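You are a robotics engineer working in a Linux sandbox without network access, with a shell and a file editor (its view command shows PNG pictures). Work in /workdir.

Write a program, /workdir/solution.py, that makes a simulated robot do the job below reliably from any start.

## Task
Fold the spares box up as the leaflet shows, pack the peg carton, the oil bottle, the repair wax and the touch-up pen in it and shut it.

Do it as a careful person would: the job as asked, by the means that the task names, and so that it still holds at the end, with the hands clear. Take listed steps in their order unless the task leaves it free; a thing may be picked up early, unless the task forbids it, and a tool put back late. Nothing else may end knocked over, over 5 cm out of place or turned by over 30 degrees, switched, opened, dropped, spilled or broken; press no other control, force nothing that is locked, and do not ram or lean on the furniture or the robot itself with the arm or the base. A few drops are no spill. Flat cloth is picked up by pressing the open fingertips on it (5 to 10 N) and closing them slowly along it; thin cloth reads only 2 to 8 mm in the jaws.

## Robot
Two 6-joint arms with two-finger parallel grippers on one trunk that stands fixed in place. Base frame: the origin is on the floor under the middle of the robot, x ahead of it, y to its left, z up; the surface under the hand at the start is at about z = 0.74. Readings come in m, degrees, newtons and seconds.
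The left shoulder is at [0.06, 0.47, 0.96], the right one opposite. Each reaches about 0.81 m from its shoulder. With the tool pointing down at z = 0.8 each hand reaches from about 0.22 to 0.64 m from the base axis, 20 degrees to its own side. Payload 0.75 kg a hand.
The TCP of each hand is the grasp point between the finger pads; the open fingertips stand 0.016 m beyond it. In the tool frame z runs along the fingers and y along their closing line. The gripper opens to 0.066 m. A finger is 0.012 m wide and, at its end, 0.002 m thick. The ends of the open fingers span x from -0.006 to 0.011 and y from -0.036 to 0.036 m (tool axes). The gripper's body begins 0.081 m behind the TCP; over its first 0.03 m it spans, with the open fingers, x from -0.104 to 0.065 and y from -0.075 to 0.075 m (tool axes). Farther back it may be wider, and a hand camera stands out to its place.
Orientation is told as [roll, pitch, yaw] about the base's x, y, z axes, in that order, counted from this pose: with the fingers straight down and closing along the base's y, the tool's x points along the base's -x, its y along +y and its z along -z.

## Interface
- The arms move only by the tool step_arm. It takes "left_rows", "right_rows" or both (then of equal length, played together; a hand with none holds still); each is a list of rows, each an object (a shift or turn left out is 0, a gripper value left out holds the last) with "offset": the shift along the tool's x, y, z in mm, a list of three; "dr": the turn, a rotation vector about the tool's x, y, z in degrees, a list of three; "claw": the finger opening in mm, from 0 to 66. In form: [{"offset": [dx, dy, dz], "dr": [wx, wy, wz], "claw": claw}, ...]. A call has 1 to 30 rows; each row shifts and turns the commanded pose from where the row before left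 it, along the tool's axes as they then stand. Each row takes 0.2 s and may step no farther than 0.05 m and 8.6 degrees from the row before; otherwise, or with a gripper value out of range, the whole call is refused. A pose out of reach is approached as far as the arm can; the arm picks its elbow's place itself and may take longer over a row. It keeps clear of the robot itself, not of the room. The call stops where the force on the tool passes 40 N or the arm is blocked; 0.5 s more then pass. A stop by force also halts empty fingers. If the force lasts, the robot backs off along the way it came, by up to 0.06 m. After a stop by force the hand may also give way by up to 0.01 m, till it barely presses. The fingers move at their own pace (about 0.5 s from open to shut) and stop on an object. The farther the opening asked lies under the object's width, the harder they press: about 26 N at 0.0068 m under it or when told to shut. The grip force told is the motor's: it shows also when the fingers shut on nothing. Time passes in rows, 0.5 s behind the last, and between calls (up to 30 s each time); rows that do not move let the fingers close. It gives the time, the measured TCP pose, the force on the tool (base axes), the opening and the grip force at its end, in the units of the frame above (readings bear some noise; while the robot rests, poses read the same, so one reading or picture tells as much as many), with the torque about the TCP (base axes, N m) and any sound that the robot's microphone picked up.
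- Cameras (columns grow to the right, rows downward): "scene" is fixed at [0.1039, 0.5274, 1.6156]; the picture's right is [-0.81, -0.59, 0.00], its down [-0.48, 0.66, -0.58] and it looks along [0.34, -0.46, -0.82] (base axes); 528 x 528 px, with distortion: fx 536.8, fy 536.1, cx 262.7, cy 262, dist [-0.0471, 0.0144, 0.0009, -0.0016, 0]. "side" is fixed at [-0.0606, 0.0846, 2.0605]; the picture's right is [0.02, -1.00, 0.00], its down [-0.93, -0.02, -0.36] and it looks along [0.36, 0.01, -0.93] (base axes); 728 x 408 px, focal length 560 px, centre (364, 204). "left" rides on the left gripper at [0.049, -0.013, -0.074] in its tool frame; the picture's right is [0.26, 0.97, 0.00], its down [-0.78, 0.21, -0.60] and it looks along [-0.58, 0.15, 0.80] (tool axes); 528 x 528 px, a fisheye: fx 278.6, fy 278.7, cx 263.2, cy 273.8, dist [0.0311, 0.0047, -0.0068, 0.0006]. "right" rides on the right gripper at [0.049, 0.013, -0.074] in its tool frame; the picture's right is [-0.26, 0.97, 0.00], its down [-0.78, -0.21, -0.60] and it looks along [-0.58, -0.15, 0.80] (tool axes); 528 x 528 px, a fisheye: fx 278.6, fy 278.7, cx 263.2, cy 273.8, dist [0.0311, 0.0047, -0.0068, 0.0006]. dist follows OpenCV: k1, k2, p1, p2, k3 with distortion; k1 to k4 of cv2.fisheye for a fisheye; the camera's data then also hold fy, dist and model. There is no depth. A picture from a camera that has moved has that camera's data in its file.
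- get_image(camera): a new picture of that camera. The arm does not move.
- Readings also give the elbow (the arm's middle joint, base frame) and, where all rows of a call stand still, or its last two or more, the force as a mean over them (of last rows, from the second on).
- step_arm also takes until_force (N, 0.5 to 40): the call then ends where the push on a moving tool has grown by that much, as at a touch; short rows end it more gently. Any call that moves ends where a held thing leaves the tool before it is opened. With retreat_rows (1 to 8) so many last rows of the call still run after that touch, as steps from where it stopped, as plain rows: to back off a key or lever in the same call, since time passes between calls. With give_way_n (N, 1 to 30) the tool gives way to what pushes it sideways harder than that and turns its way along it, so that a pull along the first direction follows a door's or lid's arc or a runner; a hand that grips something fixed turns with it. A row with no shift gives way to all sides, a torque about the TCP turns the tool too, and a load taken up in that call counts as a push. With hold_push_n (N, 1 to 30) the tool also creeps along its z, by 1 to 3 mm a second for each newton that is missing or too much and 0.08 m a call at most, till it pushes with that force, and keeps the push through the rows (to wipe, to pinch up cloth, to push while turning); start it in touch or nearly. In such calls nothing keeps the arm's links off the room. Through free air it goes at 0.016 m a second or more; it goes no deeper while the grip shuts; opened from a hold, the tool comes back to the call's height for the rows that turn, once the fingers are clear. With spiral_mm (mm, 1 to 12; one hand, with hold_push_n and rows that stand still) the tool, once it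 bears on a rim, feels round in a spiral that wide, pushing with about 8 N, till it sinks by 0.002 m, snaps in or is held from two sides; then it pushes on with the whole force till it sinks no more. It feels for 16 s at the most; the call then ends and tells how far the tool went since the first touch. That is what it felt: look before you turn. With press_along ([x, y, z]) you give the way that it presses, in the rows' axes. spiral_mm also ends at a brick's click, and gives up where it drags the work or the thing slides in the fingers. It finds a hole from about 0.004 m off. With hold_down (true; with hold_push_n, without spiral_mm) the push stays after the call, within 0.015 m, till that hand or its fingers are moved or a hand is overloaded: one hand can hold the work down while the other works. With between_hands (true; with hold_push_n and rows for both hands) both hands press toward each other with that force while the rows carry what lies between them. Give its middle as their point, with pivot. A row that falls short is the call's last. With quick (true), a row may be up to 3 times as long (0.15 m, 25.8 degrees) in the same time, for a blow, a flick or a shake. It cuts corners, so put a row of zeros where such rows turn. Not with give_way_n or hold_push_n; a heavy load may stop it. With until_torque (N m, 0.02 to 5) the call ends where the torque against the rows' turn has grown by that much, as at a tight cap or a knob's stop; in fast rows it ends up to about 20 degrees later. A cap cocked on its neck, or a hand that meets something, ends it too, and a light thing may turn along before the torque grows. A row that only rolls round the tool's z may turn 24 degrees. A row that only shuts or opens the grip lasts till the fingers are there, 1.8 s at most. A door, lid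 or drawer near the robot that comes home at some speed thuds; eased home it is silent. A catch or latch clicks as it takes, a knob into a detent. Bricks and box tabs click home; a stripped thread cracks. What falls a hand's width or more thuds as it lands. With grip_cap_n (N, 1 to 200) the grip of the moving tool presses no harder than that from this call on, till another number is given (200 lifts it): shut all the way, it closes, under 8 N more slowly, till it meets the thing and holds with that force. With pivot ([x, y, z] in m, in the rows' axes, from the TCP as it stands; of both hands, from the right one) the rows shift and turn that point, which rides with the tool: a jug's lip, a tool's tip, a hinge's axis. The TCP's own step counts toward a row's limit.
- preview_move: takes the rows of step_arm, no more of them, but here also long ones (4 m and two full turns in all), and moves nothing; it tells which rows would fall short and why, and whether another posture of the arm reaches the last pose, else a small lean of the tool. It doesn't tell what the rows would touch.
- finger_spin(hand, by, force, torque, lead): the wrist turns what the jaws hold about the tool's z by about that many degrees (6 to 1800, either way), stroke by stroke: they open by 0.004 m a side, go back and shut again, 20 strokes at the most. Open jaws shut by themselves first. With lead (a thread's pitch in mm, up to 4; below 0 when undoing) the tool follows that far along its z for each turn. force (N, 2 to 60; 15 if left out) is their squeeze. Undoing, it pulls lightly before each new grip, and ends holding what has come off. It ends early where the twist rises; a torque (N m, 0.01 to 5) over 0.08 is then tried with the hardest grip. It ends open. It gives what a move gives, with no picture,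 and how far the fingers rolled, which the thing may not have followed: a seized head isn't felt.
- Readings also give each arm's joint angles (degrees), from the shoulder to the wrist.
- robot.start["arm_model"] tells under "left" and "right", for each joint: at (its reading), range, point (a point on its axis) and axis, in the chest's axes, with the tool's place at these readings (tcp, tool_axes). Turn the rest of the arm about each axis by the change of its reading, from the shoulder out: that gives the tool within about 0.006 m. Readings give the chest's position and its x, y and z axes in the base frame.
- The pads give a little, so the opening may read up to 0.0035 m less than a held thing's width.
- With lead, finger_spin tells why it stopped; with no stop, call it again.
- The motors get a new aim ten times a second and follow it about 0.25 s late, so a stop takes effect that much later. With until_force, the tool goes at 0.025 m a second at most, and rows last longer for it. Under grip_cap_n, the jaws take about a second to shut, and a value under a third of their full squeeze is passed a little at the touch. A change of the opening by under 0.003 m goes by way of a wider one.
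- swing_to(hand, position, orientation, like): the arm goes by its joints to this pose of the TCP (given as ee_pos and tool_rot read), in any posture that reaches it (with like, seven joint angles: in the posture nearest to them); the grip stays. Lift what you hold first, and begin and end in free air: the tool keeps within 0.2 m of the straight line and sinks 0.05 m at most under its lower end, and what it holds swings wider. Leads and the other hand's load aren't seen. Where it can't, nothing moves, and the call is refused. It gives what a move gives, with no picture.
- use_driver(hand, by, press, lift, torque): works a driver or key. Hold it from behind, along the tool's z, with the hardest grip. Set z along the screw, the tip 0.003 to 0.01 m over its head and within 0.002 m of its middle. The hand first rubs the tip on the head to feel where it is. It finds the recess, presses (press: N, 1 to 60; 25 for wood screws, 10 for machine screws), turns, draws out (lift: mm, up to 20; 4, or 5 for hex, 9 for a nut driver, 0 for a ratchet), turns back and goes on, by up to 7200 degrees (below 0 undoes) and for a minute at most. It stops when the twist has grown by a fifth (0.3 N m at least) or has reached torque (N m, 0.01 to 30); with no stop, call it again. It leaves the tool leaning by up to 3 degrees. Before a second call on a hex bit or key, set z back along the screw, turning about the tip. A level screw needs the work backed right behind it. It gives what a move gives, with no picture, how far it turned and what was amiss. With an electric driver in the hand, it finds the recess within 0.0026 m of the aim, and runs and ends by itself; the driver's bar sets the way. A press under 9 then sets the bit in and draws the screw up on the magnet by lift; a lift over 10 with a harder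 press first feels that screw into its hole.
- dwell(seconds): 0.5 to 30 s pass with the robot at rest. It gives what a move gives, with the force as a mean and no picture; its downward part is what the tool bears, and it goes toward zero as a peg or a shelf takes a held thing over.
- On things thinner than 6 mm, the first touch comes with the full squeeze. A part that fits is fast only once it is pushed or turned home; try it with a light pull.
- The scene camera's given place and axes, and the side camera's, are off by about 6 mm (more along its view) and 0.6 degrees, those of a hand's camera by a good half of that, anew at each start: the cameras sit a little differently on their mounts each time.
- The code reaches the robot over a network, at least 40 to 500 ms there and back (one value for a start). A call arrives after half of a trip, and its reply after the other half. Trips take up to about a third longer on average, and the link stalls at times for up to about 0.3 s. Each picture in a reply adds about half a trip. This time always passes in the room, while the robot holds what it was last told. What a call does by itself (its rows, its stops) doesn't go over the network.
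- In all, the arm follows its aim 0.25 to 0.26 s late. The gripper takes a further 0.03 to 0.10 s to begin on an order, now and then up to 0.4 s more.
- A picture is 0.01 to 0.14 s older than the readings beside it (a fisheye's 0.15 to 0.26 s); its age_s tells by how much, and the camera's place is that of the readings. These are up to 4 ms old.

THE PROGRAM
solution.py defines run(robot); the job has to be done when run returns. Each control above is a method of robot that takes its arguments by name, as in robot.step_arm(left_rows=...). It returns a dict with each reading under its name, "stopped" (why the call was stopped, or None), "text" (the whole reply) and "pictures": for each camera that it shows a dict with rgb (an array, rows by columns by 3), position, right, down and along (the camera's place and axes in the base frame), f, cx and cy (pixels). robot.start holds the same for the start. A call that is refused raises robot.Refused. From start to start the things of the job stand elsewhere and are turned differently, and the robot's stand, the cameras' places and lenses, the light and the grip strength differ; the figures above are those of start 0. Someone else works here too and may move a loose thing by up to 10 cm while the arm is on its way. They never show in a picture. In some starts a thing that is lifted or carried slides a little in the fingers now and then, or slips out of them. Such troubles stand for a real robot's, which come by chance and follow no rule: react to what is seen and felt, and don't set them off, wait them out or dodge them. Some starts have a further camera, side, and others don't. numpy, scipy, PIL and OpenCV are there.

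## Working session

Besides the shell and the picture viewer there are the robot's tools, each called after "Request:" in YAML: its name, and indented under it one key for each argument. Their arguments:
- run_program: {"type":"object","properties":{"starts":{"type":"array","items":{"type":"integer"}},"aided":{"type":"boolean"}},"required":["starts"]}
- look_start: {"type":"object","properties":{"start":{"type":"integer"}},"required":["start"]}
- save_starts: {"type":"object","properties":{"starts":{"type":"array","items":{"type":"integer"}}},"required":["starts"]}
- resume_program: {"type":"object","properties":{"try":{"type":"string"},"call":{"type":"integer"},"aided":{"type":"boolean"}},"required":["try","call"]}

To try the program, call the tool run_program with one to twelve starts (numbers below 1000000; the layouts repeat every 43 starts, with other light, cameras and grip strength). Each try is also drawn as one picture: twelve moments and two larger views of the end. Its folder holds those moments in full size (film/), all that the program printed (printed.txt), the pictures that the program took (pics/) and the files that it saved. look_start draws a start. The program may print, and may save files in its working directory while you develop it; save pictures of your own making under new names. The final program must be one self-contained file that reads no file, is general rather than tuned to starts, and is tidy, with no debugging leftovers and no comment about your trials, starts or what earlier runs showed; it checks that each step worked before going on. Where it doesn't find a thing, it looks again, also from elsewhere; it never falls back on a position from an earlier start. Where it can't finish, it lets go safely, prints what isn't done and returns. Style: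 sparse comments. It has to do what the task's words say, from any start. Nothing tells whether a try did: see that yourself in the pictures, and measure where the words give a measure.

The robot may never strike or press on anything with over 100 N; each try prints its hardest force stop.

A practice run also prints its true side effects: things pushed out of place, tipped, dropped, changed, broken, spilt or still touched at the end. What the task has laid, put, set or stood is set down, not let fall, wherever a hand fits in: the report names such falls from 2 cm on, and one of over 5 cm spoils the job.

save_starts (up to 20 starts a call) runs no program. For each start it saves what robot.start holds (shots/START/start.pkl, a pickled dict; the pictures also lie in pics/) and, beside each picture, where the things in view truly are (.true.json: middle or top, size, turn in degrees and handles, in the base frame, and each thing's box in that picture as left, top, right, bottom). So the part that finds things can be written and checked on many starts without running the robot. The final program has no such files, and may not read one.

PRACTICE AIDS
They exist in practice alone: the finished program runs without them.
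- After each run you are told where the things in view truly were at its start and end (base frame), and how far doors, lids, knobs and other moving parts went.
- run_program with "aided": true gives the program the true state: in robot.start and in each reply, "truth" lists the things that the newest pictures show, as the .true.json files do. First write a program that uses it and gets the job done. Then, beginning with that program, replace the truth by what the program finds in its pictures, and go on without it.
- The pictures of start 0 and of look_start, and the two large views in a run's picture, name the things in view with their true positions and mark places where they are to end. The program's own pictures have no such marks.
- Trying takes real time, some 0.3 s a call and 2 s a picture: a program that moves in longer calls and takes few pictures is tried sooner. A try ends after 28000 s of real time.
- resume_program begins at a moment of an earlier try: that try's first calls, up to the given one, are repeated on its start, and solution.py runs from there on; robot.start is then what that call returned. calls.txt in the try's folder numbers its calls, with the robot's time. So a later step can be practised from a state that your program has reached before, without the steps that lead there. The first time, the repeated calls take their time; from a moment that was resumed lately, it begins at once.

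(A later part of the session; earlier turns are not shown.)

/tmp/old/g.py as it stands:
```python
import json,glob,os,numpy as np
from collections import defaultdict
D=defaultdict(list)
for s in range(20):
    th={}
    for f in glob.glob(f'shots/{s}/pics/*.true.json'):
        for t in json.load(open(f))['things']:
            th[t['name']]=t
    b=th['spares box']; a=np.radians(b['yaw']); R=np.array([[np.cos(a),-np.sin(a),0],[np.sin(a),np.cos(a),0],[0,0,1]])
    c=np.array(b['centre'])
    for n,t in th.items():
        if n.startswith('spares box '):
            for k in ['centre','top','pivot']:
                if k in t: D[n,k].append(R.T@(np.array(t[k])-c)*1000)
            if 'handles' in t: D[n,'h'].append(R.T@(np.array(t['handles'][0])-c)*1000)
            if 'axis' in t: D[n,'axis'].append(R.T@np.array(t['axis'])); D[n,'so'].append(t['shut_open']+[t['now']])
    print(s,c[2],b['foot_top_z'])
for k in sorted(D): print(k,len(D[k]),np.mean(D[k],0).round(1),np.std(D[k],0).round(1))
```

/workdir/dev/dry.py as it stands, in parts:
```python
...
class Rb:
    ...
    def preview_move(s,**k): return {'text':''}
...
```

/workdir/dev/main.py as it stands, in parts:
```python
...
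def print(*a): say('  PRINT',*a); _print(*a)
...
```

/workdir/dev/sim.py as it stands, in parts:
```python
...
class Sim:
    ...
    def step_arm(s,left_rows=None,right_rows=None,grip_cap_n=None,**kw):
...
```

```bash
cd /workdir; cat src/i_pack.py src/j_job.py
```

```text
# Where the hands look from: x, y, z, lean, tilt, spin.
TOURS = {
    'right': [(0.33, -0.25, 0.97, 0, 0, -90), (0.38, -0.06, 0.95, 20, 0, -90), (0.45, -0.25, 0.87, 0, -10, -90),
              (0.30, -0.15, 0.86, 20, 0, -45), (0.42, -0.10, 0.85, 40, 0, 0), (0.34, -0.15, 0.87, 10, -10, 60),
              (0.35, -0.26, 0.85, 0, 0, 0), (0.40, -0.20, 0.87, 50, -10, -60), (0.34, -0.32, 0.92, 10, 0, -30)],
    'left': [(0.33, 0.25, 0.98, 0, 0, 90), (0.47, 0.22, 0.95, 0, -5, 90), (0.45, 0.05, 0.92, 20, -10, 90),
             (0.28, 0.08, 0.91, 10, 0, 90), (0.33, -0.05, 0.86, 30, 0, 45), (0.42, -0.08, 0.85, 45, -10, 0),
             (0.32, -0.02, 0.86, 15, 0, 0), (0.38, -0.02, 0.87, 15, -20, -60), (0.36, 0.12, 0.93, 0, -10, -90),
             (0.36, 0.18, 0.94, 10, 0, 0)],
}
SLOTS = {'repair wax': (6, -46), 'peg carton': (6, 20), 'oil bottle': (-49, -6), 'touch-up pen': (55, -6)}


class Packer(Folder):
    """Finding and moving the spares."""

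    def tour(self, arm):
        for *spot, lean, tilt, spin in TOURS[arm.name]:
            try:
                self.begin(arm, [[Way(np.array(spot), self.box.axes.T @ self.hand(arm, lean, tilt, spin), OPEN)]])
            except NoRoom:
                continue
            yield self.eyes.picture(arm.name)

    def mind(self, *but):
        """Tell the planner what stands on the table."""
        spares = [(cKDTree(spare.points()), 0.002 if spare.floor else 0.008)
                  for name, spare in self.spares.items() if name not in but]
        self.rig.obstacles = [(self.table.clutter, 0.012), *spares]

    def search(self, *names):
        """Look for spares all over the table, from one place after another."""
        pictures = []
        for picture in self.tour(self.left):
            pictures.append(picture)
            if len(pictures) == 1:
                pictures += [self.eyes.picture(name) for name in (*self.eyes.fixed, 'right')]
                continue
            names = [name for name in names if not self.note(find_spare(pictures, name, self.table.free))]
            if not names:
                return self.mind()
        raise Failed(f'the {names[0]} is nowhere to be seen')

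    def note(self, spare):
        if spare:
            x, y, _ = self.box.local(spare.at(0, 0, 0))
            self.spares[spare.name] = replace(spare, floor=CARD * (abs(x) < HALF_X and abs(y) < HALF_Y))
        return spare

    def sighted(self, spare):
        """Note where the left hand sees a spare that should lie under it."""
        pictures = [self.eyes.picture('left')]
        worth, seen = match_spare(pictures, spare)
        if worth < 0.1 or not spare.floor:
            seen = find_spare(pictures, spare.name, self.table.free & (norm(CELLS - spare.at(0, 0, 0)) < 0.13), spare)
        return self.note(seen)

    def grasp(self, spare, lean, tilt, spin, claw, lift=0.0):
        axes = spare.axes @ rz(spin) @ ry(lean) @ rx(tilt) @ DOWN
        _, width, height = SIZES[spare.name]
        low = height / 2 - 7 + abs(sin(lean)) * 5.5 + abs(sin(tilt)) * width / 2
        middle = height / 2 + 1
        return Way(spare.at(0, 0, spare.floor + middle + lift) + axes[:, 2] / axes[2, 2] * (low - middle) * MM, axes, claw, pace=12)

    def grasps(self, spare):
        """The ways to take hold of a spare where it lies, the upright ones first."""
        spins = range(0, 360, 30 if spare.name == 'repair wax' else 180)
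        holds = itertools.product((0, 12, -12, 24, -24, 32, -32), (0, 10, -10, 20, -20), spins)
        for hold in sorted(holds, key=lambda hold: abs(hold[0]) + 3 * abs(hold[1])):
            for play in (24, 13):
                claw = min(SIZES[spare.name][1] + play, OPEN)
                ways = [self.grasp(spare, *hold, claw, 45), self.grasp(spare, *hold, claw)]
                if any(room > -0.004 for room, _, _ in self.rig.options(self.left, [ways], self.box.raised())):
                    yield hold, ways
                    break

    def transfers(self, spare, goals, lift):
        L, loose = self.left, SIZES[spare.name][1] + 9
        for (lean, tilt, spin), take in self.grasps(spare):
            for goal, flip in itertools.product(goals, (0, 180)):
                def there(height, claw=None):
                    return self.grasp(goal, lean, 0, flip, claw, height)
                up, over = self.grasp(spare, lean, tilt, spin, None, lift), replace(there(lift), pace=18)
                for carry in ([replace(up, at=(up.at + over.at) / 2, pace=18), over], [over]):
                    ways = [*take, Way(claw=loose - 9, rows=5), up, *carry, there(30), replace(there(0), pace=7),
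                            Way(push=-4 * UP, rows=2), Way(claw=loose, rows=4), there(55)]
                    steps = next((option[2] for option in self.rig.options(L, [ways]) if option[0] > -0.004), None)
                    if steps and self.load_room(spare, take[-1], steps[len(L.path(take, steps[0][0])):]) > 0.004:
                        yield goal.moved(0, 0, flip - spin), ways

    def load_room(self, spare, grasp, steps):
        load = (spare.points() - grasp.at) @ grasp.axes
        poses = [self.left.forward(q) for q, _, _ in steps[10:]]
        return min(self.table.clutter.query(load @ axes.T + tip)[0].min() for tip, axes, _ in poses)

    def transfer(self, name, goals, lift):
        """Pick a spare up and set it down at one of the goals."""
        L = self.left
        for _ in range(5):
            self.mind(name)
            spare = self.spares[name]
            goal, ways = next(self.transfers(spare, goals, lift), (None, None))
            if goal is None:
                raise NoRoom(f'the left hand has no way to carry the {name}')
            ways = self.begin(L, [ways])
            self.settle(L)
            seen = self.sighted(spare)
            if not seen:
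                self.search(name)
            elif np.percentile(cKDTree(spare.points()).query(seen.points())[0], 95) < 0.005:
                break
        else:
            raise Failed(f'the {name} is not where it seemed')
        self.move({L: [replace(ways[0], at=ways[0].at + seen.at(0, 0, 0) - spare.at(0, 0, 0)), Way(claw=0, rows=5)]})
        if L.width < 8:
            raise Failed(f'the fingers missed the {name}')
        self.move({L: ways[2:-4]})
        self.settle(L)
        self.move({L: ways[-4:]})
        if not self.sighted(goal):
            self.search(name)

    def settle(self, arm):
        self.rig.correct(arm)
        self.move({arm: [Way()]})

    def packed(self, name):
        x, y, _ = self.box.local(self.spares[name].points()).T
        return np.abs(x).max() < 80 and -78 < y.min() and y.max() < 61

    def pack(self, name):
        self.transfer(name, [Spare(*self.box.at(*SLOTS[name], 0)[:2], self.box.yaw + 90, name, CARD)], WALL + 15)

    def set_aside(self, name, zone):
        """Move a spare to the nearest free place outside the zone."""
        spare, goals = self.spares[name], []
        others = cKDTree(np.vstack([other.points() for other in self.spares.values() if other is not spare]))
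        spots = CELLS[::3, ::3][self.table.free[::3, ::3]]
        spots = spots[(spots[:, 0] > self.table.near + 0.06) & (norm((spots - self.left.shoulder)[:, :2]) < 0.61)]
        for spot, yaw in itertools.product(spots[spots[:, 1] < 0.35], (0, 45, 90, 135)):
            goal = Spare(*spot[:2], yaw, name)
            points = goal.points()[::2]
            room = min(tree.query(points)[0].min() - margin
                       for tree, margin in ((zone, 0.014), (others, 0.018), (self.table.clutter, 0.018)))
            if room > 0:
                goals.append((norm(spot - spare.at(0, 0, 0)) - 8 * min(room, 0.02), goal))
        self.transfer(name, [goal for _, goal in sorted(goals, key=lambda option: option[0])[:20]], 40)


class Job(Packer):
    def survey(self):
        """Find the blank, learn the errors of the cameras and joints from it, and map the table."""
        eyes = self.eyes
        pictures = list(self.tour(self.right)) + [eyes.picture(name) for name in eyes.fixed]
        pictures += list(self.tour(self.left)) + [eyes.picture(name) for name in eyes.fixed]
        if not (eyes.find_blank([p for p in pictures if not p.arm]) or eyes.find_blank(pictures[:2])):
            raise Failed('the blank is nowhere to be seen')
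        for picture in pictures:
            if picture not in eyes.pictures:
                eyes.calibrate(picture)
        for arm in self.rig.arms:
            arm.error = eyes.errors[arm.name][6:]
            arm.joints = arm.joints + arm.error
        at_hand = norm(CELLS - self.box.at(0, 280, 0)) < 0.32
        views = [picture for picture in pictures if picture.arm is not self.right]
        self.spares = {name: spare for name in SIZES if (spare := find_spare(views, name, at_hand))}
        self.table = Table(pictures, [self.box, *self.spares.values()])
        eyes.brink = self.table.right + 0.01
        self.mind()

    def places(self, *places, margin=0.085):
        return [(max(x, self.table.near + margin), y, yaw) for x, y, yaw in places]

    def taken(self, place):
        """Whether the box would touch something there."""
        others = np.vstack([self.table.clutter.data, *[spare.points() for spare in self.spares.values() if not spare.floor]])
        return cKDTree(others).query(Box(*place, self.box.folds).points())[0].min() < 0.008

    def go(self, place, tries=1):
        self.ensure(lambda: self.stands(*place), (), self.bring, place, tries=tries)

    def stands(self, x, y, yaw):
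        return abs(self.box.x - x) < 0.007 and abs(self.box.y - y) < 0.01 and abs(self.box.yaw - yaw) < 4

    def bring(self, place):
        walls = sorted((s for s in SIDE if self.box.folds[f'{SIDE[s]} side'] > 55),
                       key=lambda s: self.box.folds[f'{SIDE[s]} side'])
        if not walls:
            return self.square_up(place)
        try:
            self.shift(walls[0], place)
        except NoRoom:
            self.shift(walls[-1], place)

    def attempt(self, action, *args):
        """Do something and look at what came of it. Returns what went wrong, if anything."""
        trouble, box, aboard = None, self.box, [spare for spare in self.spares.values() if spare.floor]
        try:
            action(*args)
        except Failed as failure:
            print(f'{action.__name__}: {failure}')
            trouble = failure
        self.mind()
        self.inspect()
        for spare in aboard:
            if self.spares[spare.name] is spare:
                x, y, _ = self.box.at(*box.local(spare.at(0, 0, 0)))
                self.note(Spare(x, y, spare.yaw + self.box.yaw - box.yaw, spare.name))
        self.mind()
        return trouble

    def ensure(self, done, places, action, *args, tries=3):
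        """Repeat an action till it shows, and move the box on to the next place where the hands lack room."""
        places = sorted(places, key=self.taken)
        while tries and not done():
            if isinstance(self.attempt(action, *args), NoRoom) and places:
                self.attempt(self.bring, places.pop(0))
            else:
                tries -= 1
        return done()

    def fold(self, name, least, places, action, *args, enough=None):
        self.ensure(lambda: self.box.folds[name] > least, places, action, *args)
        if self.box.folds[name] <= (least if enough is None else enough):
            raise Failed(f'the {name} stands at only {self.box.folds[name]:.0f} degrees')

    def lay_out(self):
        """Lay the blank square between the hands, with the spares out of its way."""
        def zone(y):
            fingers = corners(np.linspace(0.365, 0.395, 5), [y + 0.205], [TABLE + 0.02])
            return cKDTree(np.vstack([fingers, *[Box(x - dx, y, 0, self.box.folds).points() for dx in (0, 0.025)]]))

        def in_zone(y):
            return [name for name, spare in self.spares.items() if zone(y).query(spare.points())[0].min() < 0.008]
        x = self.flat_place[0]
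        for name in in_zone(-0.14):
            self.ensure(lambda: name not in in_zone(-0.14), (), self.set_aside, name, zone(-0.135), tries=2)
        self.go(self.flat_place, 6)

    @property
    def flat_place(self):
        return max(0.398, self.table.near + 0.15), -0.14, 0

    def raise_sides(self):
        x, y, _ = self.flat_place
        places = [(x, y, 0), (x - 0.008, y + 0.015, 0), (x + 0.008, y + 0.015, 0)]
        for s in (-1, 1):
            self.fold(f'{SIDE[s]} side', 8, places, self.ease_side, s, enough=5)
        for s in (1, -1):
            self.fold(f'{SIDE[s]} side', 72, places, self.fold_side, s, enough=60)

    def fold_ears(self):
        for s, end in ((-1, -1), (-1, 1), (1, -1), (1, 1)):
            places = self.places(*[(0.4 - s * dx, y, 0) for dx, y in ((0.015, -0.135), (0.025, -0.12), (0.035, -0.11))])
            self.fold(ear(s, end), 50, places, self.fold_ear, s, end)
            self.fold(ear(s, end), 68 if end > 0 else 50, places, self.pinch_ear, s, end, enough=50)

    def fold_front(self):
        places = self.places((0.37, -0.125, -5), (0.37, -0.14, -8), (0.38, -0.15, -14), (0.36, -0.095, -3))
        self.fold('front', 6, self.places((0.385, -0.135, 0), (0.37, -0.15, 0)), self.ease_front, enough=4)
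        self.go(places[0])
        self.fold('front', 22, places, self.raise_front)
        if not self.ensure(lambda: self.box.folds['rim'] + self.box.folds['inner'] > 35, places, self.crease_rim):
            raise Failed('the top of the front wall does not keep its fold')
        for _ in range(3):
            for s in SIDE:
                self.fold(f'{SIDE[s]} side', 78, (), self.shift, s, places[0], enough=70)
            self.ensure(self.locked, places, self.roll_front, tries=1)
            if self.box.folds['front'] > 80:
                self.attempt(self.press_front)
            if self.locked():
                return
        raise Failed('the tabs did not click home')

    def fold_back(self):
        self.go(*self.places((0.37, -0.1, -3)))
        for s in (1, -1):
            places = self.places((0.385 - s * 0.015, -0.1, 0), (0.385, -0.085, 0))
            self.fold(ear(s, -1), 87, places, self.pinch_ear, s, -1, enough=80)
        self.fold('back', 25, self.places((0.37, -0.105, -3), (0.38, -0.12, 0)), self.raise_back)

    def fold_lid(self):
        for s in (1, -1):
            name = f'{SIDE[s]} wing'
            places = self.places((0.37, -0.1, -3), (0.36, -0.09, -8)) if s > 0 else self.last_places
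            if s < 0:
                self.go(places[0])
            self.fold(name, 55, places, self.bend, name)
            self.fold(name, 88, places, self.wring, name, enough=82)
        self.fold('flap', 62, self.last_places, self.bend, 'flap', enough=50)

    @property
    def last_places(self):
        return self.places((0.39, -0.08, 18), (0.38, -0.065, 22), (0.4, -0.07, 12), margin=0.1)

    def pack_spares(self):
        places = self.places((0.355, -0.03, 20), (0.36, -0.055, 18), (0.37, -0.065, 10), margin=0.1) + self.last_places
        self.search(*SIZES)
        for name in SLOTS:
            if not self.ensure(lambda: self.packed(name), places, self.pack, name, tries=4):
                raise Failed(f'the {name} is not in the box')

    def is_shut(self):
        return self.box.folds['back'] > 82 and self.box.folds['back'] + self.box.folds['lid'] > 177

    def shut_lid(self):
        if not self.ensure(self.is_shut, self.last_places, self.shut):
            raise Failed('the lid does not stay shut')

    def steps(self):
        return [self.survey, self.lay_out, self.raise_sides, self.fold_ears, self.fold_front, self.fold_back,
                self.fold_lid, self.pack_spares, self.shut_lid]

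    def withdraw(self):
        """Open the hands and take them clear of the work."""
        for arm in self.rig.arms:
            try:
                self.leave(arm)
                self.begin(arm, self.views(arm, (240, 200, 160))[::-1])
            except Failed as failure:
                print(f'The {arm.name} hand is not clear: {failure}')


def run(robot):
    job = Job(robot)
    steps = job.steps()
    try:
        while steps:
            steps[0]()
            del steps[0]
        print('The box is folded, packed and shut.')
    except (Failed, robot.Refused) as failure:
        print(f'Stopped: {failure}. Not done:', ', '.join(step.__name__.replace('_', ' ') for step in steps))
    job.withdraw()
```

```bash
cd /workdir; cat dev/mk.py; cat dev/g.py; cat dev/show.sh; cat dev/ed.py; ls runs | tail -20
```

```text
# python3 dev/mk.py [cheat=1] [last=N] [stop=TAG] [resume=RUN:CALL] [final=1]
import sys,glob,pickle,base64,zlib
o=dict(a.split('=') for a in sys.argv[1:])
s=''.join(open(f).read() for f in sorted(glob.glob('/workdir/src/[a-z]_*.py')))
if 'final' not in o:
    s+=open('/workdir/dev/main.py').read()+f"CHEAT={int(o.get('cheat',0))}; LAST={int(o.get('last',99))}; STOP={o.get('stop','')!r}; STATE=None\n"
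    if 'resume' in o:
        S=[]
        for rc in o['resume'].split(','):
            r,c=rc.split(':'); S.append(pickle.load(open(f'/workdir/runs/{r}/log.pkl','rb'))['states'][int(c)])
            if 'step' in o: S[-1]['step']=int(o['step'])
        s+=f"STATE=pickle.loads(zlib.decompress(base64.b64decode({base64.b64encode(zlib.compress(pickle.dumps(S)))!r})))\n"
    if 'extra' in o: s+=open(o['extra']).read()
compile(s,'solution.py','exec'); open('/workdir/solution.py','w').write(s)
import sys,types,glob,os,pickle,time
sys.path.insert(0,'/workdir/dev')
import numpy as np,cv2,u
from PIL import Image
np.set_printoptions(precision=1,suppress=True,linewidth=200)
G=types.ModuleType('G2'); sys.modules['G2']=G
for f in sorted(glob.glob('/workdir/src/[a-z]_*.py')): exec(compile(open(f).read(),f,'exec'),G.__dict__)
class FakeRig:
    def __init__(s,start):
        s.robot=types.SimpleNamespace(start=start); s.left,s.right=s.arms=(G.Arm('left',start),G.Arm('right',start))
def tbox(b): return G.Box(*b['centre'][:2],b['yaw']%360-180,dict.fromkeys(G.NAMES,0.))
def diff(a,b): return np.array([(a.x-b.x)*1e3,(a.y-b.y)*1e3,a.yaw-b.yaw])
def draw(p,box,reach=2):
    im=np.clip(p.rgb*1.2,0,255).astype(np.uint8).copy(); e=G.Outline(p,G.Card(box),reach); m,w=e.best()
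    for px,o,w_,c in zip(e.pixels,e.outer,w,e.covered): cv2.circle(im,tuple(int(v) for v in px.round()),1,(128,128,128) if c else (255,0,0) if w_<.3 else (0,255,255) if o else (255,255,0),-1)
    return im
def sheet(ims,cols,size,out='/workdir/v/a.png'):
    ims=[cv2.resize(i,(size,size),interpolation=cv2.INTER_AREA) for i in ims]; ims+=[0*ims[0]]*(-len(ims)%cols)
    Image.fromarray(np.vstack([np.hstack(ims[i:i+cols]) for i in range(0,len(ims),cols)])).save(out)
def survey(s,run='046'):
    f=f'/tmp/survey{s}.pkl'
    d=f'/workdir/runs/{run}_start{s}'; log=pickle.load(open(d+'/log.pkl','rb')); files=[x for x in sorted(glob.glob(d+'/pics/*.png')) if '/000_' not in x]
    st=u.load(s); E=G.Eyes(FakeRig(st)); Q=[]
    for (name,ang),fn in zip(log,files):
        a=E.arms.get(name)
        if a: a.angles=ang
        Q.append(G.Picture(name,u.loadpic(fn),a))
    if os.path.exists(f):
        E.errors,sl,b=pickle.load(open(f,'rb')); E.box=G.Box(*b,dict.fromkeys(G.NAMES,0.))
        for p,x in zip(Q,sl): p.slip=x; E.settle(p)
        return E,Q
    P=[G.Picture(c,st['pictures'][c],None) for c in ['scene','side']]
    b=G.locate(P,G.card_layers(P),E.box,240,60); S=dict(x=30,y=30,yaw=9); b=E.fit(P,b,S,(15,8,4,3),True)
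    for p in Q:
        E.settle(p); h=p.name; old=dict(E.errors)
        if sum(q.name==h for q in P)<2 and p.arm: E.fit([p],b,{},(30,25,20,14,9,6,4),True); E.errors={**old,h:E.errors[h]}
        P.append(p); b=E.fit(P,b,S,(10,6,3),True)
    E.box=b=E.fit(P,b,S,(2,1,1),True)
    print(s,diff(b,tbox(u.truth(s)['spares box'])),[int(100*np.divide(*E.match([p],b,reach=1))) for p in P if E.match([p],b)[1]>0])
    for a in E.arms.values(): print('  ',a.name,np.degrees(E.errors[a.name][6:])*[-a.side,1,1,-a.side,1,-a.side],E.errors[a.name][:3]*1e3)
    pickle.dump((E.errors,[p.slip for p in Q],(b.x,b.y,b.yaw)),open(f,'wb'))
    return E,Q
class Run:
    def __init__(s,name):
        s.d=glob.glob(f'/workdir/runs/{name}')[0]; s.log=L=pickle.load(open(s.d+'/log.pkl','rb')); s.states=L['states']; s.looks=L['looks']
        s.files=sorted(glob.glob(s.d+'/pics/*.png'),key=lambda f:int(os.path.basename(f).split('_')[0]))[-len(L['pics']):]
        s.errors=next(iter(s.states.values()))['errors'] if s.states else s.looks[0]['errors']; s.off=next(iter(s.states.values()))['off'] if s.states else 0
        s.tones=next(iter(s.states.values())).get('tones') if s.states else None
        if s.tones is None: s.tones={k:[] for k in('left','right','scene','side')}
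    def pic(s,i,settle=True):
        name,ang,n,things=s.log['pics'][i]; a=G.Arm(name,s.log['start']) if ang is not None else None
        if a: a.angles=ang
        assert name in s.files[i]
        d=u.loadpic(s.files[i]); p=G.Picture(name,d,a,s.tones[name]); p.raw=d['rgb']; p.n=n; p.things=things
        if settle: p.position,p.axes=p.pose(s.errors[name])
        return p
    def job(s,call):
        import dry
        S=s.states[call]; j=G.Job(dry.Rb(s.log['start'])); j.rig.t=0; j.eyes.errors=S['errors']; j.eyes.box=j.eyes.before=G.Box(*S['box']); j.eyes.doubts=dict(S['doubts']); j.spares={k:G.Spare(*v) for k,v in S['spares'].items()}
        j.table=G.Table.__new__(G.Table); j.table.__dict__=S['table']; j.rig.heard=S['heard']; j.mind()
        for a,v in zip(j.rig.arms,S['arms']): a.__dict__.update(v)
        return j
def crop(p,c,r=.06,im=None,size=200):
    uv=p.project(np.array(c,float)); k=r*p.focal[0]/np.linalg.norm(p.position-c)
    M=np.array([[2*k/size,0,uv[0]-k],[0,2*k/size,uv[1]-k]])
    return cv2.warpAffine(p.raw if im is None else im,M,(size,size),flags=cv2.INTER_CUBIC|cv2.WARP_INVERSE_MAP)
# sh dev/show.sh RUN START [from-pattern]
awk '/^    #/{sub(/^ +/," ");sub(/ p[0-9]+/,"");printf "%s",$0;next} /^  STOP/{next} /^  PREVIEW/{printf " PV";next} /^  PRINT/{printf " !%s",substr($0,9,52);next} /^==/{next} {printf "\n%s",$0}' /workdir/runs/$1_start$2/dev.txt | sed -n "/${3:-.}/,\$p" | cut -c1-210; echo
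import glob
def sub(old,new,n=1):
    hits=[(f,open(f).read()) for f in glob.glob('/workdir/src/*.py')+['/workdir/dev/main.py']]
    hits=[(f,s) for f,s in hits if old in s]
    assert sum(s.count(old) for f,s in hits)==n,(old[:60],[(f,s.count(old)) for f,s in hits])
    for f,s in hits: open(f,'w').write(s.replace(old,new))
def method(name,new,file=None):
    import re
    hits=[]
    for f in glob.glob(f'/workdir/src/{file or ""}*.py'):
        s=open(f).read()
        for m in re.finditer(r'^( *)def '+name+r'\(.*\n(?:(?:\1 .*)?\n)*',s,re.M): hits.append((f,s,m))
    assert len(hits)==1,(name,[h[0] for h in hits])
    f,s,m=hits[0]; tail=m.group(0)[len(m.group(0).rstrip('\n')):]
    open(f,'w').write(s[:m.start()]+(new.strip('\n')+tail if new else '')+s[m.end():])
048_start16
049_start16
050_start0
050_start12
050_start19
050_start4
050_start8
050_start9
051_start0
052_start0
053_start0
054_start0
055_start1
055_start10
055_start2
055_start3
055_start5
055_start6
055_start7
055_start9
```

```bash
cd /workdir; cat dev/main.py; cat dev/dry.py; cat dev/looks.py; cat dev/spares.py
```

```text
# ---------------- development wrapper ----------------
import pickle, base64, zlib, time as _time, traceback
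TN={'front':'front wall','rim':'wall top','inner':'inner wall','back':'back wall','lid':'lid','flap':'lid flap'}
for a_,b_ in(('far','left'),('near','right')):
    TN.update({f'{a_} side':f'{b_} side',f'{a_} front ear':f'{b_} front ear',f'{a_} back ear':f'{b_} back ear',f'{a_} wing':f'{b_} lid wing'})
NT={'spares box '+v:k for k,v in TN.items()}
I_=lambda v:','.join(str(int(round(x))) for x in v)
SH=lambda k:''.join(w[0] for w in k.split()) if ' ' in k else k
class D: tf={}; n=0; npic=0; things={}; folds={}; box=None; time=0; looks=[]; pics=[]; states={}; job=None; shown={}; off=np.zeros(3); step=0; tilt=0; trace=[]; fresh=set()
def say(*a):
    with open('dev.txt','a') as f: f.write(' '.join(map(str,a))+'\n')
_print=print
def print(*a): say('  PRINT',*a); _print(*a)
class Proxy:
    def __init__(s,r,start): s.r=r; s.start=start; s.Refused=r.Refused; s.note(start)
    def note(s,r):
        D.time=r.get('time',D.time)
        for t in r.get('truth',()):
            D.things[t['name']]=t
            if t['name']=='spares box': D.box=(*t['centre'][:2],t['yaw']%360-180); D.tilt=t['tilt']
            elif t['name'] in NT: D.folds[NT[t['name']]]=t['now']; D.fresh.add(NT[t['name']])
    def __getattr__(s,k):
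        def f(**kw):
            r=getattr(s.r,k)(**kw); D.n+=1; s.note(r)
            if k=='get_image': D.npic+=1; a=D.job.eyes.arms.get(kw['camera']); D.pics.append((kw['camera'],a and a.angles,D.n,{k:v for k,v in D.things.items() if k in SIZES}))
            if k=='step_arm' and 'out of reach' in r['text']: say('  SHORT',D.n,[r[a+'_joint angles'] for a in('left','right') if a+' hand out' in r['text']])
            if k=='step_arm' and r['stopped']: say('  STOP',D.n,r['stopped'])
            if k=='preview_move' and 'fall short' in r['text']: say('  PREVIEW',r['text'][:150])
            return r
        return f
_take=Rig.take
def take(self,r):
    h=self.heard
    try: _take(self,r)
    finally:
        b=D.job.box
        if D.box: b=Place(*(np.array(D.box)+D.off))
        D.trace.append(f"#{D.n} t{D.time:.0f} "+'|'.join(f"{a.name[0].upper()}{I_(b.local(a.pose()[0]))} aim{I_(b.local(a.aim()[0]))} w{a.width:.1f} F{I_(a.force)}" for a in self.arms)+(f"|B{I_([b.x*1e3,b.y*1e3,b.yaw,D.tilt])} " if D.box else '')+self.heard[len(h):]+' '.join(f'{SH(k)}{v:.0f}' for k,v in D.folds.items() if abs(v-D.tf.get(k,0))>1.5)); D.tf.update({k:v for k,v in D.folds.items() if abs(v-D.tf.get(k,0))>1.5})
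Rig.take=take
def flat(b): return (b.x,b.y,b.yaw,dict(b.folds))
_look=Eyes.look
def look(self):
    before,doubts=flat(self.box),dict(self.doubts); t=_time.process_time(); D.fresh=set(); err=''
    try: _look(self)
    except Failed as f:
        err=' LOOKFAIL'
        if not CHEAT: raise
    finally:
        b=self.box; D.looks.append(dict(pic=D.npic,before=before,doubts=doubts,after=flat(b),truth=D.box and (*D.box,dict(D.folds)),fresh=set(D.fresh),errors=dict(self.errors),off=D.off,n=D.n,tilt=D.tilt,npics=len(self.pictures)))
        ch=[k for k in NAMES if abs(b.folds[k]-D.shown.get(k,(0,0))[0])>2.5 or abs(D.folds.get(k,0)-D.shown.get(k,(0,0))[1])>2.5 or doubts.get(k,0)>10]
        D.shown.update({k:(b.folds[k],D.folds.get(k,0)) for k in ch})
        d=np.array(flat(b)[:3])-(D.box or flat(b)[:3])-D.off
        say(f"    #{D.n} t{D.time:.0f} p{D.npic} B{I_([b.x*1e3,b.y*1e3,b.yaw])} d{d[0]*1e3:.1f},{d[1]*1e3:.1f},{d[2]:.1f} a{self.agreement(self.pictures,b,2):.2f}"+(f' tilt{D.tilt:.0f}' if D.tilt>1 else '')+err,*[f"{SH(k)}{b.folds[k]:.0f}/{D.folds.get(k,0):.0f}{'' if k in D.fresh else '?'}" for k in ch])
    if CHEAT and D.box:
        bad={k:v for k,v in D.folds.items() if k in D.fresh and k in doubts and abs(v-b.folds[k])>(5 if 'side' in k or k in('back','lid') else 9)}
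        if bad or err or np.any(np.abs(d)>(.005,.005,2)):
            say('    CHEAT'); self.box=Box(*(np.array(D.box)+D.off if err or np.any(np.abs(d)>(.005,.005,2)) else flat(b)[:3]),{**b.folds,**bad}); self.doubts=dict.fromkeys(self.doubts,7)
Eyes.look=look
ARMKEYS='error claw tcp tool angles width force command joints slack trim push'.split()
def save(j):
    D.states[D.n]=dict(start=D.start,step=D.step,errors=dict(j.eyes.errors),tones=j.eyes.tones,box=flat(j.box),doubts=dict(j.eyes.doubts),spares={k:(v.x,v.y,v.yaw,k,v.floor) for k,v in j.spares.items()},table=j.table.__dict__,arms=[{k:getattr(a,k) for k in ARMKEYS} for a in j.rig.arms],heard=j.rig.heard,n=D.n,off=D.off,folds=dict(D.folds),tbox=D.box,shown=dict(D.shown),things=dict(D.things))
def dump():
    pickle.dump(dict(looks=D.looks,pics=D.pics,states=D.states,start=D.start),open('log.pkl','wb')); open('trace.txt','w').write('\n'.join(D.trace)+'\n')
_attempt=Job.attempt
def attempt(self,action,*a):
    tag=action.__name__+''.join(' '+(str(x) if not isinstance(x,tuple) else I_(np.array(x)*(1e3,1e3,1))) for x in a if not isinstance(x,cKDTree))
    if STOP and tag.startswith(STOP): raise Failed('dev stop')
    say(tag); D.trace.append(tag)
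    r=_attempt(self,action,*a); save(self)
    if D.box and action.__name__ in('pack','shut'):
        T=Place(*D.box); say('     ',*[f"{k[:3]}{I_(self.box.local(v.at(0,0,0))[:2])}/{I_([*T.local(np.array(D.things[k]['centre'])),(D.things[k]['yaw']-T.yaw)%180-90])}" for k,v in self.spares.items() if v.floor and k in D.things])
    return r
Job.attempt=attempt
_steps=Job.steps
def steps(self):
    D.job=self; out=[]
    if STATE:
        S=STATE; self.eyes.errors=S['errors']; self.eyes.tones=S['tones']; self.eyes.box=self.eyes.before=Box(*S['box']); self.eyes.doubts=S['doubts']; self.spares={k:Spare(*v) for k,v in S['spares'].items()}
        self.table=Table.__new__(Table); self.table.__dict__=S['table']; self.rig.heard=S['heard']; self.eyes.brink=self.table.right+.01; self.mind()
        for a,v in zip(self.rig.arms,S['arms']): a.__dict__.update(v)
        D.n,D.off,D.folds,D.box,D.shown,D.things=S['n'],S['off'],S['folds'],S['tbox'],S['shown'],S['things']
    for i,st in enumerate(_steps(self)):
        def f(i=i,st=st):
            D.step=i; say('==',st.__name__,f'cpu{_time.process_time():.0f}'); st()
            if i==0:
                if D.box: D.off=np.array(flat(self.box)[:3])-D.box
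                say('  box',I_(np.array(flat(self.box)[:3])*(1e3,1e3,1)),'off',np.round(D.off*(1e3,1e3,1),1),'table',I_([self.table.near*1e3,self.table.right*1e3]),'err',*[I_(np.degrees(a.error)) for a in self.rig.arms],*[k[:3]+I_((v.at(0,0,0)[:2]-D.things[k]['centre'][:2])*1e3 if k in D.things else []) for k,v in self.spares.items()],f'#{D.n}')
                D.step=1; save(self)
        f.__name__=st.__name__
        if (STATE['step'] if STATE else 0)<=i<=LAST: out.append(f)
    return out
Job.steps=steps
_run=run
def run(robot):
    global STATE
    if STATE: STATE=min(STATE,key=lambda S:sum(norm(a['tcp']-robot.start[n+'_ee_pos']) for a,n in zip(S['arms'],('left','right'))))
    st=STATE['start'] if STATE else robot.start
    D.start={**{k:v for k,v in st.items() if k!='truth'},'pictures':dict.fromkeys(st['pictures'])}
    try: _run(Proxy(robot,st))
    except Exception: say(traceback.format_exc()[-1500:]); _print('CRASH')
    finally: dump(); say('END',f't{D.time:.0f} cpu{_time.process_time():.0f}',*[f'{SH(k)}{v:.0f}' for k,v in D.folds.items()])
# kinematic dry run on true layouts: python3 dev/dry.py START... ; V=1 verbose
from g import *
import json
from scipy.spatial import cKDTree
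class Rb:
    def __init__(s,st): s.start=st
    def preview_move(s,**k): return {'text':''}
rng=np.random.default_rng(0)
def mv(self,plan,**k):
    n=0
    for a,w in plan.items():
        st=a.path(w)
        if st is None: raise G.Failed('UNREACH')
        a.rows(st); a.angles=a.joints; tip,a.tool,_=a.forward(a.joints); a.tcp=tip-a.tool@G.TIP; a.width=8.5 if a.claw==0 else a.claw; n=max(n,len(st))
    self.t+=n*.2+1.2
G.Rig.move=mv; G.Rig.dwell=lambda s,t:0; G.Eyes.look=G.Eyes.glance=lambda *a:0
G.Packer.search=lambda *a:0; G.Packer.sighted=lambda s,sp:s.note(sp)
def job(n,foot=.39):
    T=[x for f in glob.glob(f'/workdir/shots/{n}/pics/*.true.json') for x in json.load(open(f))['things']]
    o=np.min([x['centre'] for x in T if x['name']=='screw-in leg'],0); e=o[0]-.075; ly=o[1]; t=u.truth(n)
    j=G.Job(Rb(u.load(n))); j.rig.t=0; j.eyes.box=tbox(t['spares box']); j.rig.heard=''
    j.spares={k:G.Spare(*t[k]['centre'][:2],t[k]['yaw'],k) for k in G.SIZES}
    X,Y=G.CELLS[...,0],G.CELLS[...,1]
    white=((X>e+foot)&(Y>ly-.73)&(Y<ly-.3))|((X>e+.425)&(Y>ly-.27)&(Y<ly+.15))
    occ=white|((X>e+.04)&(X<e+.2)&(Y>ly-.032)&(Y<ly+.125))|((X>e+.228)&(X<e+.335)&(Y>ly+.012)&(Y<ly+.12))|((X>e+.07)&(X<e+.32)&(Y>ly+.155))
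    P=types.SimpleNamespace(arm=1,green=3.*(~occ&(X>e)&(Y>ly-.76)),white=3.*white,shows=lambda l,c:l)
    j.table=G.Table([P],[j.box]); j.mind()
    G.Eyes.picture=lambda *a:0
    for a in j.rig.arms[::-1]: list(j.tour(a))
    return j
def run(n,first=1,last=99):
    j=job(n); at=G.Job.attempt; out=[]; G.print=lambda *a:0
    def attempt(action,*a):
        t=time.time(); r=at(j,action,*a); nm=action.__name__
        if nm=='roll_front' and not r: j.rig.heard='click click'
        if r or nm in('set_aside',) or os.environ.get('V'): out.append(nm+''.join(' '+(str(x) if not isinstance(x,tuple) else '%.3f,%.3f,%d'%x) for x in a if not isinstance(x,cKDTree))+('!'+str(r)[4:22] if r else '')+(f'[{time.time()-t:.0f}s]' if time.time()-t>8 else ''))
        return r
    j.attempt=attempt
    try:
        for st in j.steps()[first:last]: st()
        res='OK'
    except G.Failed as f: res='FAILED '+str(f)
    print(n,f'e{j.table.near:.3f}',res,int(j.rig.t),'; '.join(out),flush=True); return j
if __name__=='__main__':
    for n in sys.argv[1:]: run(int(n))
# re-run the tracker on logged looks: python3 looks.py RUNGLOB...
from g import *
for n in sys.argv[1:]:
  r=Run(n); E=G.Eyes(FakeRig(r.log['start'])); out=[]; E.brink=next(iter(r.states.values()))['table']['right']+.01 if r.states else -.38
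  for L in r.looks:
    E.errors=L['errors']; P=[r.pic(i) for i in range(L['pic']-3,L['pic'])]; E.box=G.Box(*L['before']); E.doubts=L['doubts']; t=time.time()
    E.before=E.before.folded({k:v for k,v in E.box.folds.items() if k not in E.doubts})
    try: b=E.before=E.track(P)
    except G.Failed: out.append(f"{L['n']}:FAIL"); continue
    d=(np.array([b.x,b.y,b.yaw])-L['truth'][:3]-r.off)*(1e3,1e3,1)
    bad=[f"{k}{b.folds[k]:.0f}/{v:.0f}" for k,v in L['truth'][3].items() if k in L['doubts'] and abs(v-b.folds[k])>(3 if k in('lid','back') else 5)]
    out.append(f"{E.agreement(P,b,2)*100:.0f}"+(f"[#{L['n']} {d} {' '.join(bad)}]" if bad or np.any(abs(d)>(3,3,1.5)) else '')+(f'({time.time()-t:.0f}s)' if time.time()-t>2 else ''))
  print(n,*out)
# spare detector on logged pictures: single left pictures with the spare near the middle
from g import *
for n in sys.argv[1:]:
  r=Run(n); T=r.job(min(r.states)).table; out={k:[] for k in G.SIZES}
  for i,x in enumerate(r.log['pics']):
    if x[0]!='left': continue
    p=None
    for k,t in x[3].items():
        if p is None: p=r.pic(i)
        c=np.array([*(t['centre'][:2]+r.off[:2]),.755]); uv=p.project(c); d=p.position-c
        if not(140<uv[0]<400 and 50<uv[1]<230 and d[2]>1.3*np.linalg.norm(d[:2])) or len(out[k])>9: continue
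        s=G.find_spare([p],k,T.free&(G.norm(G.CELLS-c)<.13)) if c[1]>.01 else G.Spare(*c[:2],t['yaw'],k).moved(6,-6,10)
        if s: w,s=G.match_spare([p],s); out[k].append(f'<{w*100:.0f}>')
        out[k].append(f'{i}:-' if s is None else f"{i}:{(s.x-c[0])*1e3:.0f},{(s.y-c[1])*1e3:.0f}"+(f",{(s.yaw-t['yaw']+180)%360-180:.0f}" if 'wax' not in k else ''))
  for k,v in out.items(): print(n,k[:3],*v)
```

```bash
cd /workdir; awk '{ if (match($0,/#[0-9]+/)) {n=substr($0,RSTART+1,RLENGTH-1)+0} ; if (n>=518 && n<=552) print}' runs/055_start5/trace.txt | cut -c1-250
```

```text
#519 t976 L10,80,72 aim5,78,75 w32.3 F1,-3,0|R76,-314,219 aim81,-313,222 w66.0 F-2,-1,0|B388,-82,17,0 
#520 t979 L10,80,72 aim5,78,75 w32.3 F0,-2,-1|R-10,-143,123 aim-7,-144,125 w66.0 F2,0,0|B388,-82,17,0 
#522 t984 L-8,157,125 aim-12,156,125 w66.0 F-1,0,0|R-9,-143,123 aim-7,-144,125 w66.0 F1,1,0|B388,-82,17,0 
wring near wing
#527 t988 L-8,157,125 aim-12,156,125 w66.0 F0,2,-1|R-11,-150,125 aim-9,-151,125 w66.0 F0,0,-1|B388,-82,17,0 
#529 t993 L8,74,63 aim5,73,65 w36.0 F-2,3,-1|R-11,-150,125 aim-9,-151,125 w66.0 F0,0,-1|B388,-82,17,0 
#530 t997 L7,72,2 aim5,70,5 w8.5 F0,0,16|R-11,-153,125 aim-9,-154,125 w66.0 F0,0,0|B387,-79,17,0 
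#533 t1002 L7,72,2 aim7,72,2 w8.5 F1,-1,14|R70,-428,207 aim69,-428,207 w66.0 F2,0,0|B387,-79,17,0 
#535 t1008 L7,72,2 aim7,72,2 w8.5 F1,-1,14|R-98,-214,125 aim-100,-216,122 w66.0 F0,0,-1|B387,-79,17,0 
#536 t1015 L8,72,2 aim8,73,2 w8.5 F1,-1,12|R-62,-185,88 aim-64,-188,83 w37.4 F-1,0,0|B386,-80,17,0 lid3 nw164
#537 t1017 L8,72,2 aim8,73,2 w8.5 F1,-1,13|R-62,-185,88 aim-64,-188,83 w37.4 F-1,-1,0|B386,-80,17,0 
#538 t1022 L9,72,2 aim9,72,2 w8.5 F-1,1,13|R-90,-217,145 aim-92,-220,140 w66.0 F0,0,1|B385,-80,17,0 lid-1 nw94
#539 t1025 L8,78,54 aim10,74,75 w32.3 F0,2,1|R-93,-214,145 aim-95,-216,140 w66.0 F0,0,-1|B385,-82,18,0 
#541 t1032 L8,78,54 aim10,74,75 w32.3 F0,0,0|R-26,-391,146 aim-25,-395,143 w66.0 F-1,0,-1|B385,-82,18,0 fbe97
#542 t1034 L8,78,54 aim10,74,75 w32.3 F1,0,-1|R-14,-145,170 aim-9,-148,170 w66.0 F-2,0,-1|B385,-82,18,0 
#544 t1039 L-6,159,108 aim-5,152,125 w66.0 F-1,0,0|R-13,-145,171 aim-9,-148,170 w66.0 F0,0,0|B385,-82,18,0 
bend flap
#549 t1043 L-6,159,108 aim-5,152,125 w66.0 F0,1,-1|R-9,-148,171 aim-9,-150,170 w66.0 F2,0,0|B385,-82,18,0 
#551 t1048 L3,81,44 aim5,74,65 w36.0 F-1,0,-2|R-10,-148,171 aim-9,-150,170 w66.0 F1,2,1|B385,-82,18,0 
#552 t1056 L2,71,1 aim5,72,5 w9.9 F2,-3,29|R-10,-150,172 aim-9,-151,170 w66.0 F1,0,0|B385,-80,18,0 
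```

```bash
cd /workdir; ls runs/055_start5; grep -n -E "^ *(53[5-9]|54[0-4])\b" runs/055_start5/calls.txt | cut -c1-900; head -c 1500 runs/055_start5/printed.txt
```

```text
calls.txt
dev.txt
film
film.png
log.pkl
pics
printed.txt
solution.py
trace.txt
535:535 1008.5 s step_arm
536:536 1014.7 s step_arm
537:537 1017.3 s dwell
538:538 1021.7 s step_arm
539:539 1024.7 s step_arm
540:540 1024.9 s preview_move
541:541 1031.6 s step_arm
542:542 1034.4 s step_arm
543:543 1034.5 s preview_move
544:544 1039.1 s step_arm
fold_ear: the hands have no room side by side
pack: the left hand has no way to carry the touch-up pen
pack: the left hand has no way to carry the touch-up pen
pack: the left hand has no way to carry the touch-up pen
pack: the left hand has no way to carry the touch-up pen
pack: the left hand has no way to carry the touch-up pen
pack: the left hand has no way to carry the touch-up pen
pack: the left hand has no way to carry the touch-up pen
pack: the left hand has no way to carry the touch-up pen
pack: the left hand has no way to carry the touch-up pen
Stopped: the touch-up pen is not in the box. Not done: pack spares, shut lid
```

```bash
cd /workdir; cat > solution.py <<'E'
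import numpy as np
def run(robot):
    f=open('dev.txt','w')
    s=robot.start
    print({k:v for k,v in s.items() if k not in('pictures','truth','arm_model','text')},file=f); print(s['text'],file=f)
    def show(t,r): print(t,r['time'],r['left_ee_pos'],r['left_tool_rot'],r['left_joint angles'],r['stopped'],file=f)
    print(robot.preview_move(left_rows=[{'offset':[0,0,-1]}]),file=f)
    r=robot.step_arm(left_rows=[{'offset':[0,0,-25]}]*3+[{}]*2); show('up',r)
    P,O,J=r['left_ee_pos'],r['left_tool_rot'],r['left_joint angles']
    for i in range(2):
        try:
            r=robot.swing_to(hand='left',position=[P[0],P[1],P[2]+.02],orientation=O,like=J); show('swing',r)
        except robot.Refused as e: print('refused',e,file=f)
        r=robot.step_arm(left_rows=[{'offset':[0,0,-25]},{'offset':[0,0,25]}]+[{}]*2); show('up down',r)
        r=robot.step_arm(left_rows=[{'offset':[0,0,25]},{'offset':[0,0,-25]}]+[{}]*2); show('down up',r)
    f.close()
E
```

```text
(no output)
```

Request:
resume_program:
  try: "055_start5"
  call: 539
  aided: true

```text
start 5: the program ran to its end; ended at 1034 s after 8 calls; force stops 0; side effects: none; picture: runs/056_start5/film.png
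truly, at the start (base frame, m): spares box middle [0.312, -0.01, 0.741], turned 166.0 degrees; peg carton middle [0.377, 0.283, 0.753], turned -82.0 degrees; spares box inside top [0.311, -0.011, 0.743], turned 166.0 degrees; oil bottle middle [0.541, 0.202, 0.753], turned 85.0 degrees; repair wax middle [0.248, 0.286, 0.751], turned -57.0 degrees; touch-up pen middle [0.531, 0.326, 0.748], turned 31.0 degrees; screw-in leg middle [0.35, 0.375, 0.789], turned -90.0 degrees; screw-in leg middle [0.26, 0.375, 0.789], turned -90.0 degrees; screw-in leg middle [0.35, 0.462, 0.789], turned -90.0 degrees; orange locking pin middle [0.44, 0.415, 0.759], turned -90.0 degrees; screw-in leg middle [0.26, 0.462, 0.789], turned -90.0 degrees; spares box left side middle [0.424, -0.037, 0.741], turned to 0.0 degrees (shut 90.0, open 0.0); spares box back wall middle [0.288, -0.108, 0.741], turned to -0.0 degrees (shut 90.0, open 0.0); orange locking pin middle [0.49, 0.415, 0.759], turned -90.0 degrees; orange locking pin middle [0.44, 0.465, 0.759], turned -90.0 degrees; spares box left back ear middle [0.4, -0.134, 0.741], turned to 0.0 degrees (shut 90.0, open 0.0)
truly, at the end (base frame, m): spares box middle [0.392, -0.084, 0.741], turned -163.0 degrees; peg carton middle [0.377, 0.283, 0.753], turned -82.0 degrees; spares box inside top [0.393, -0.086, 0.743], turned -163.0 degrees; oil bottle middle [0.541, 0.202, 0.753], turned 85.0 degrees; repair wax middle [0.248, 0.286, 0.751], turned -57.0 degrees; touch-up pen middle [0.531, 0.326, 0.748], turned 31.0 degrees; spares box wall top middle [0.37, -0.014, 0.79], turned to 81.8 degrees (shut 90.0, open 0.0); spares box right lid wing middle [0.359, -0.263, 0.832], turned to 94.2 degrees (shut 90.0, open 0.0); spares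 box lid flap middle [0.464, -0.315, 0.872], turned to -1.3 degrees (shut 90.0, open 0.0); spares box inner wall middle [0.371, -0.017, 0.767], turned to 97.3 degrees (shut 90.0, open 0.0); spares box front wall middle [0.369, -0.011, 0.766], turned to 89.5 degrees (shut 90.0, open 0.0); spares box right front ear middle [0.31, -0.033, 0.766], turned to 89.6 degrees (shut 90.0, open 0.0); spares box left front ear middle [0.429, 0.005, 0.765], turned to 89.6 degrees (shut 90.0, open 0.0); spares box lid middle [0.443, -0.246, 0.816], turned to -1.0 degrees (shut 90.0, open 0.0); spares box right side middle [0.304, -0.111, 0.766], turned to 88.9 degrees (shut 90.0, open 0.0); spares box left side middle [0.479, -0.057, 0.766], turned to 91.5 degrees (shut 90.0, open 0.0)
truly, parts that move: spares box left side turns from 90 (shut) to 0 (open) degrees: 0 at the start, 0 to 139.9 on the way, 91.5 at the end; spares box back wall turns from 90 (shut) to 0 (open) degrees: -0 at the start, -1.2 to 90.8 on the way, 38.7 at the end; spares box left back ear turns from 90 (shut) to 0 (open) degrees: 0 at the start, -11.2 to 169.3 on the way, 96.9 at the end; spares box left lid wing turns from 90 (shut) to 0 (open) degrees: 0 at the start, 0 to 163.8 on the way, 94.2 at the end; spares box lid turns from 90 (shut) to 0 (open) degrees: -0 at the start, -7.8 to 8.1 on the way, -1 at the end; spares box lid flap turns from 90 (shut) to 0 (open) degrees: 0 at the start, -11.8 to 0.1 on the way, -1.3 at the end; spares box left front ear turns from 90 (shut) to 0 (open) degrees: -0 at the start, -11.2 to 136.7 on the way, 89.6 at the end; spares box right lid wing turns from 90 (shut) to 0 (open) degrees: 0 at the start, 0 to 163.9 on the way, 94.2 at the end
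```

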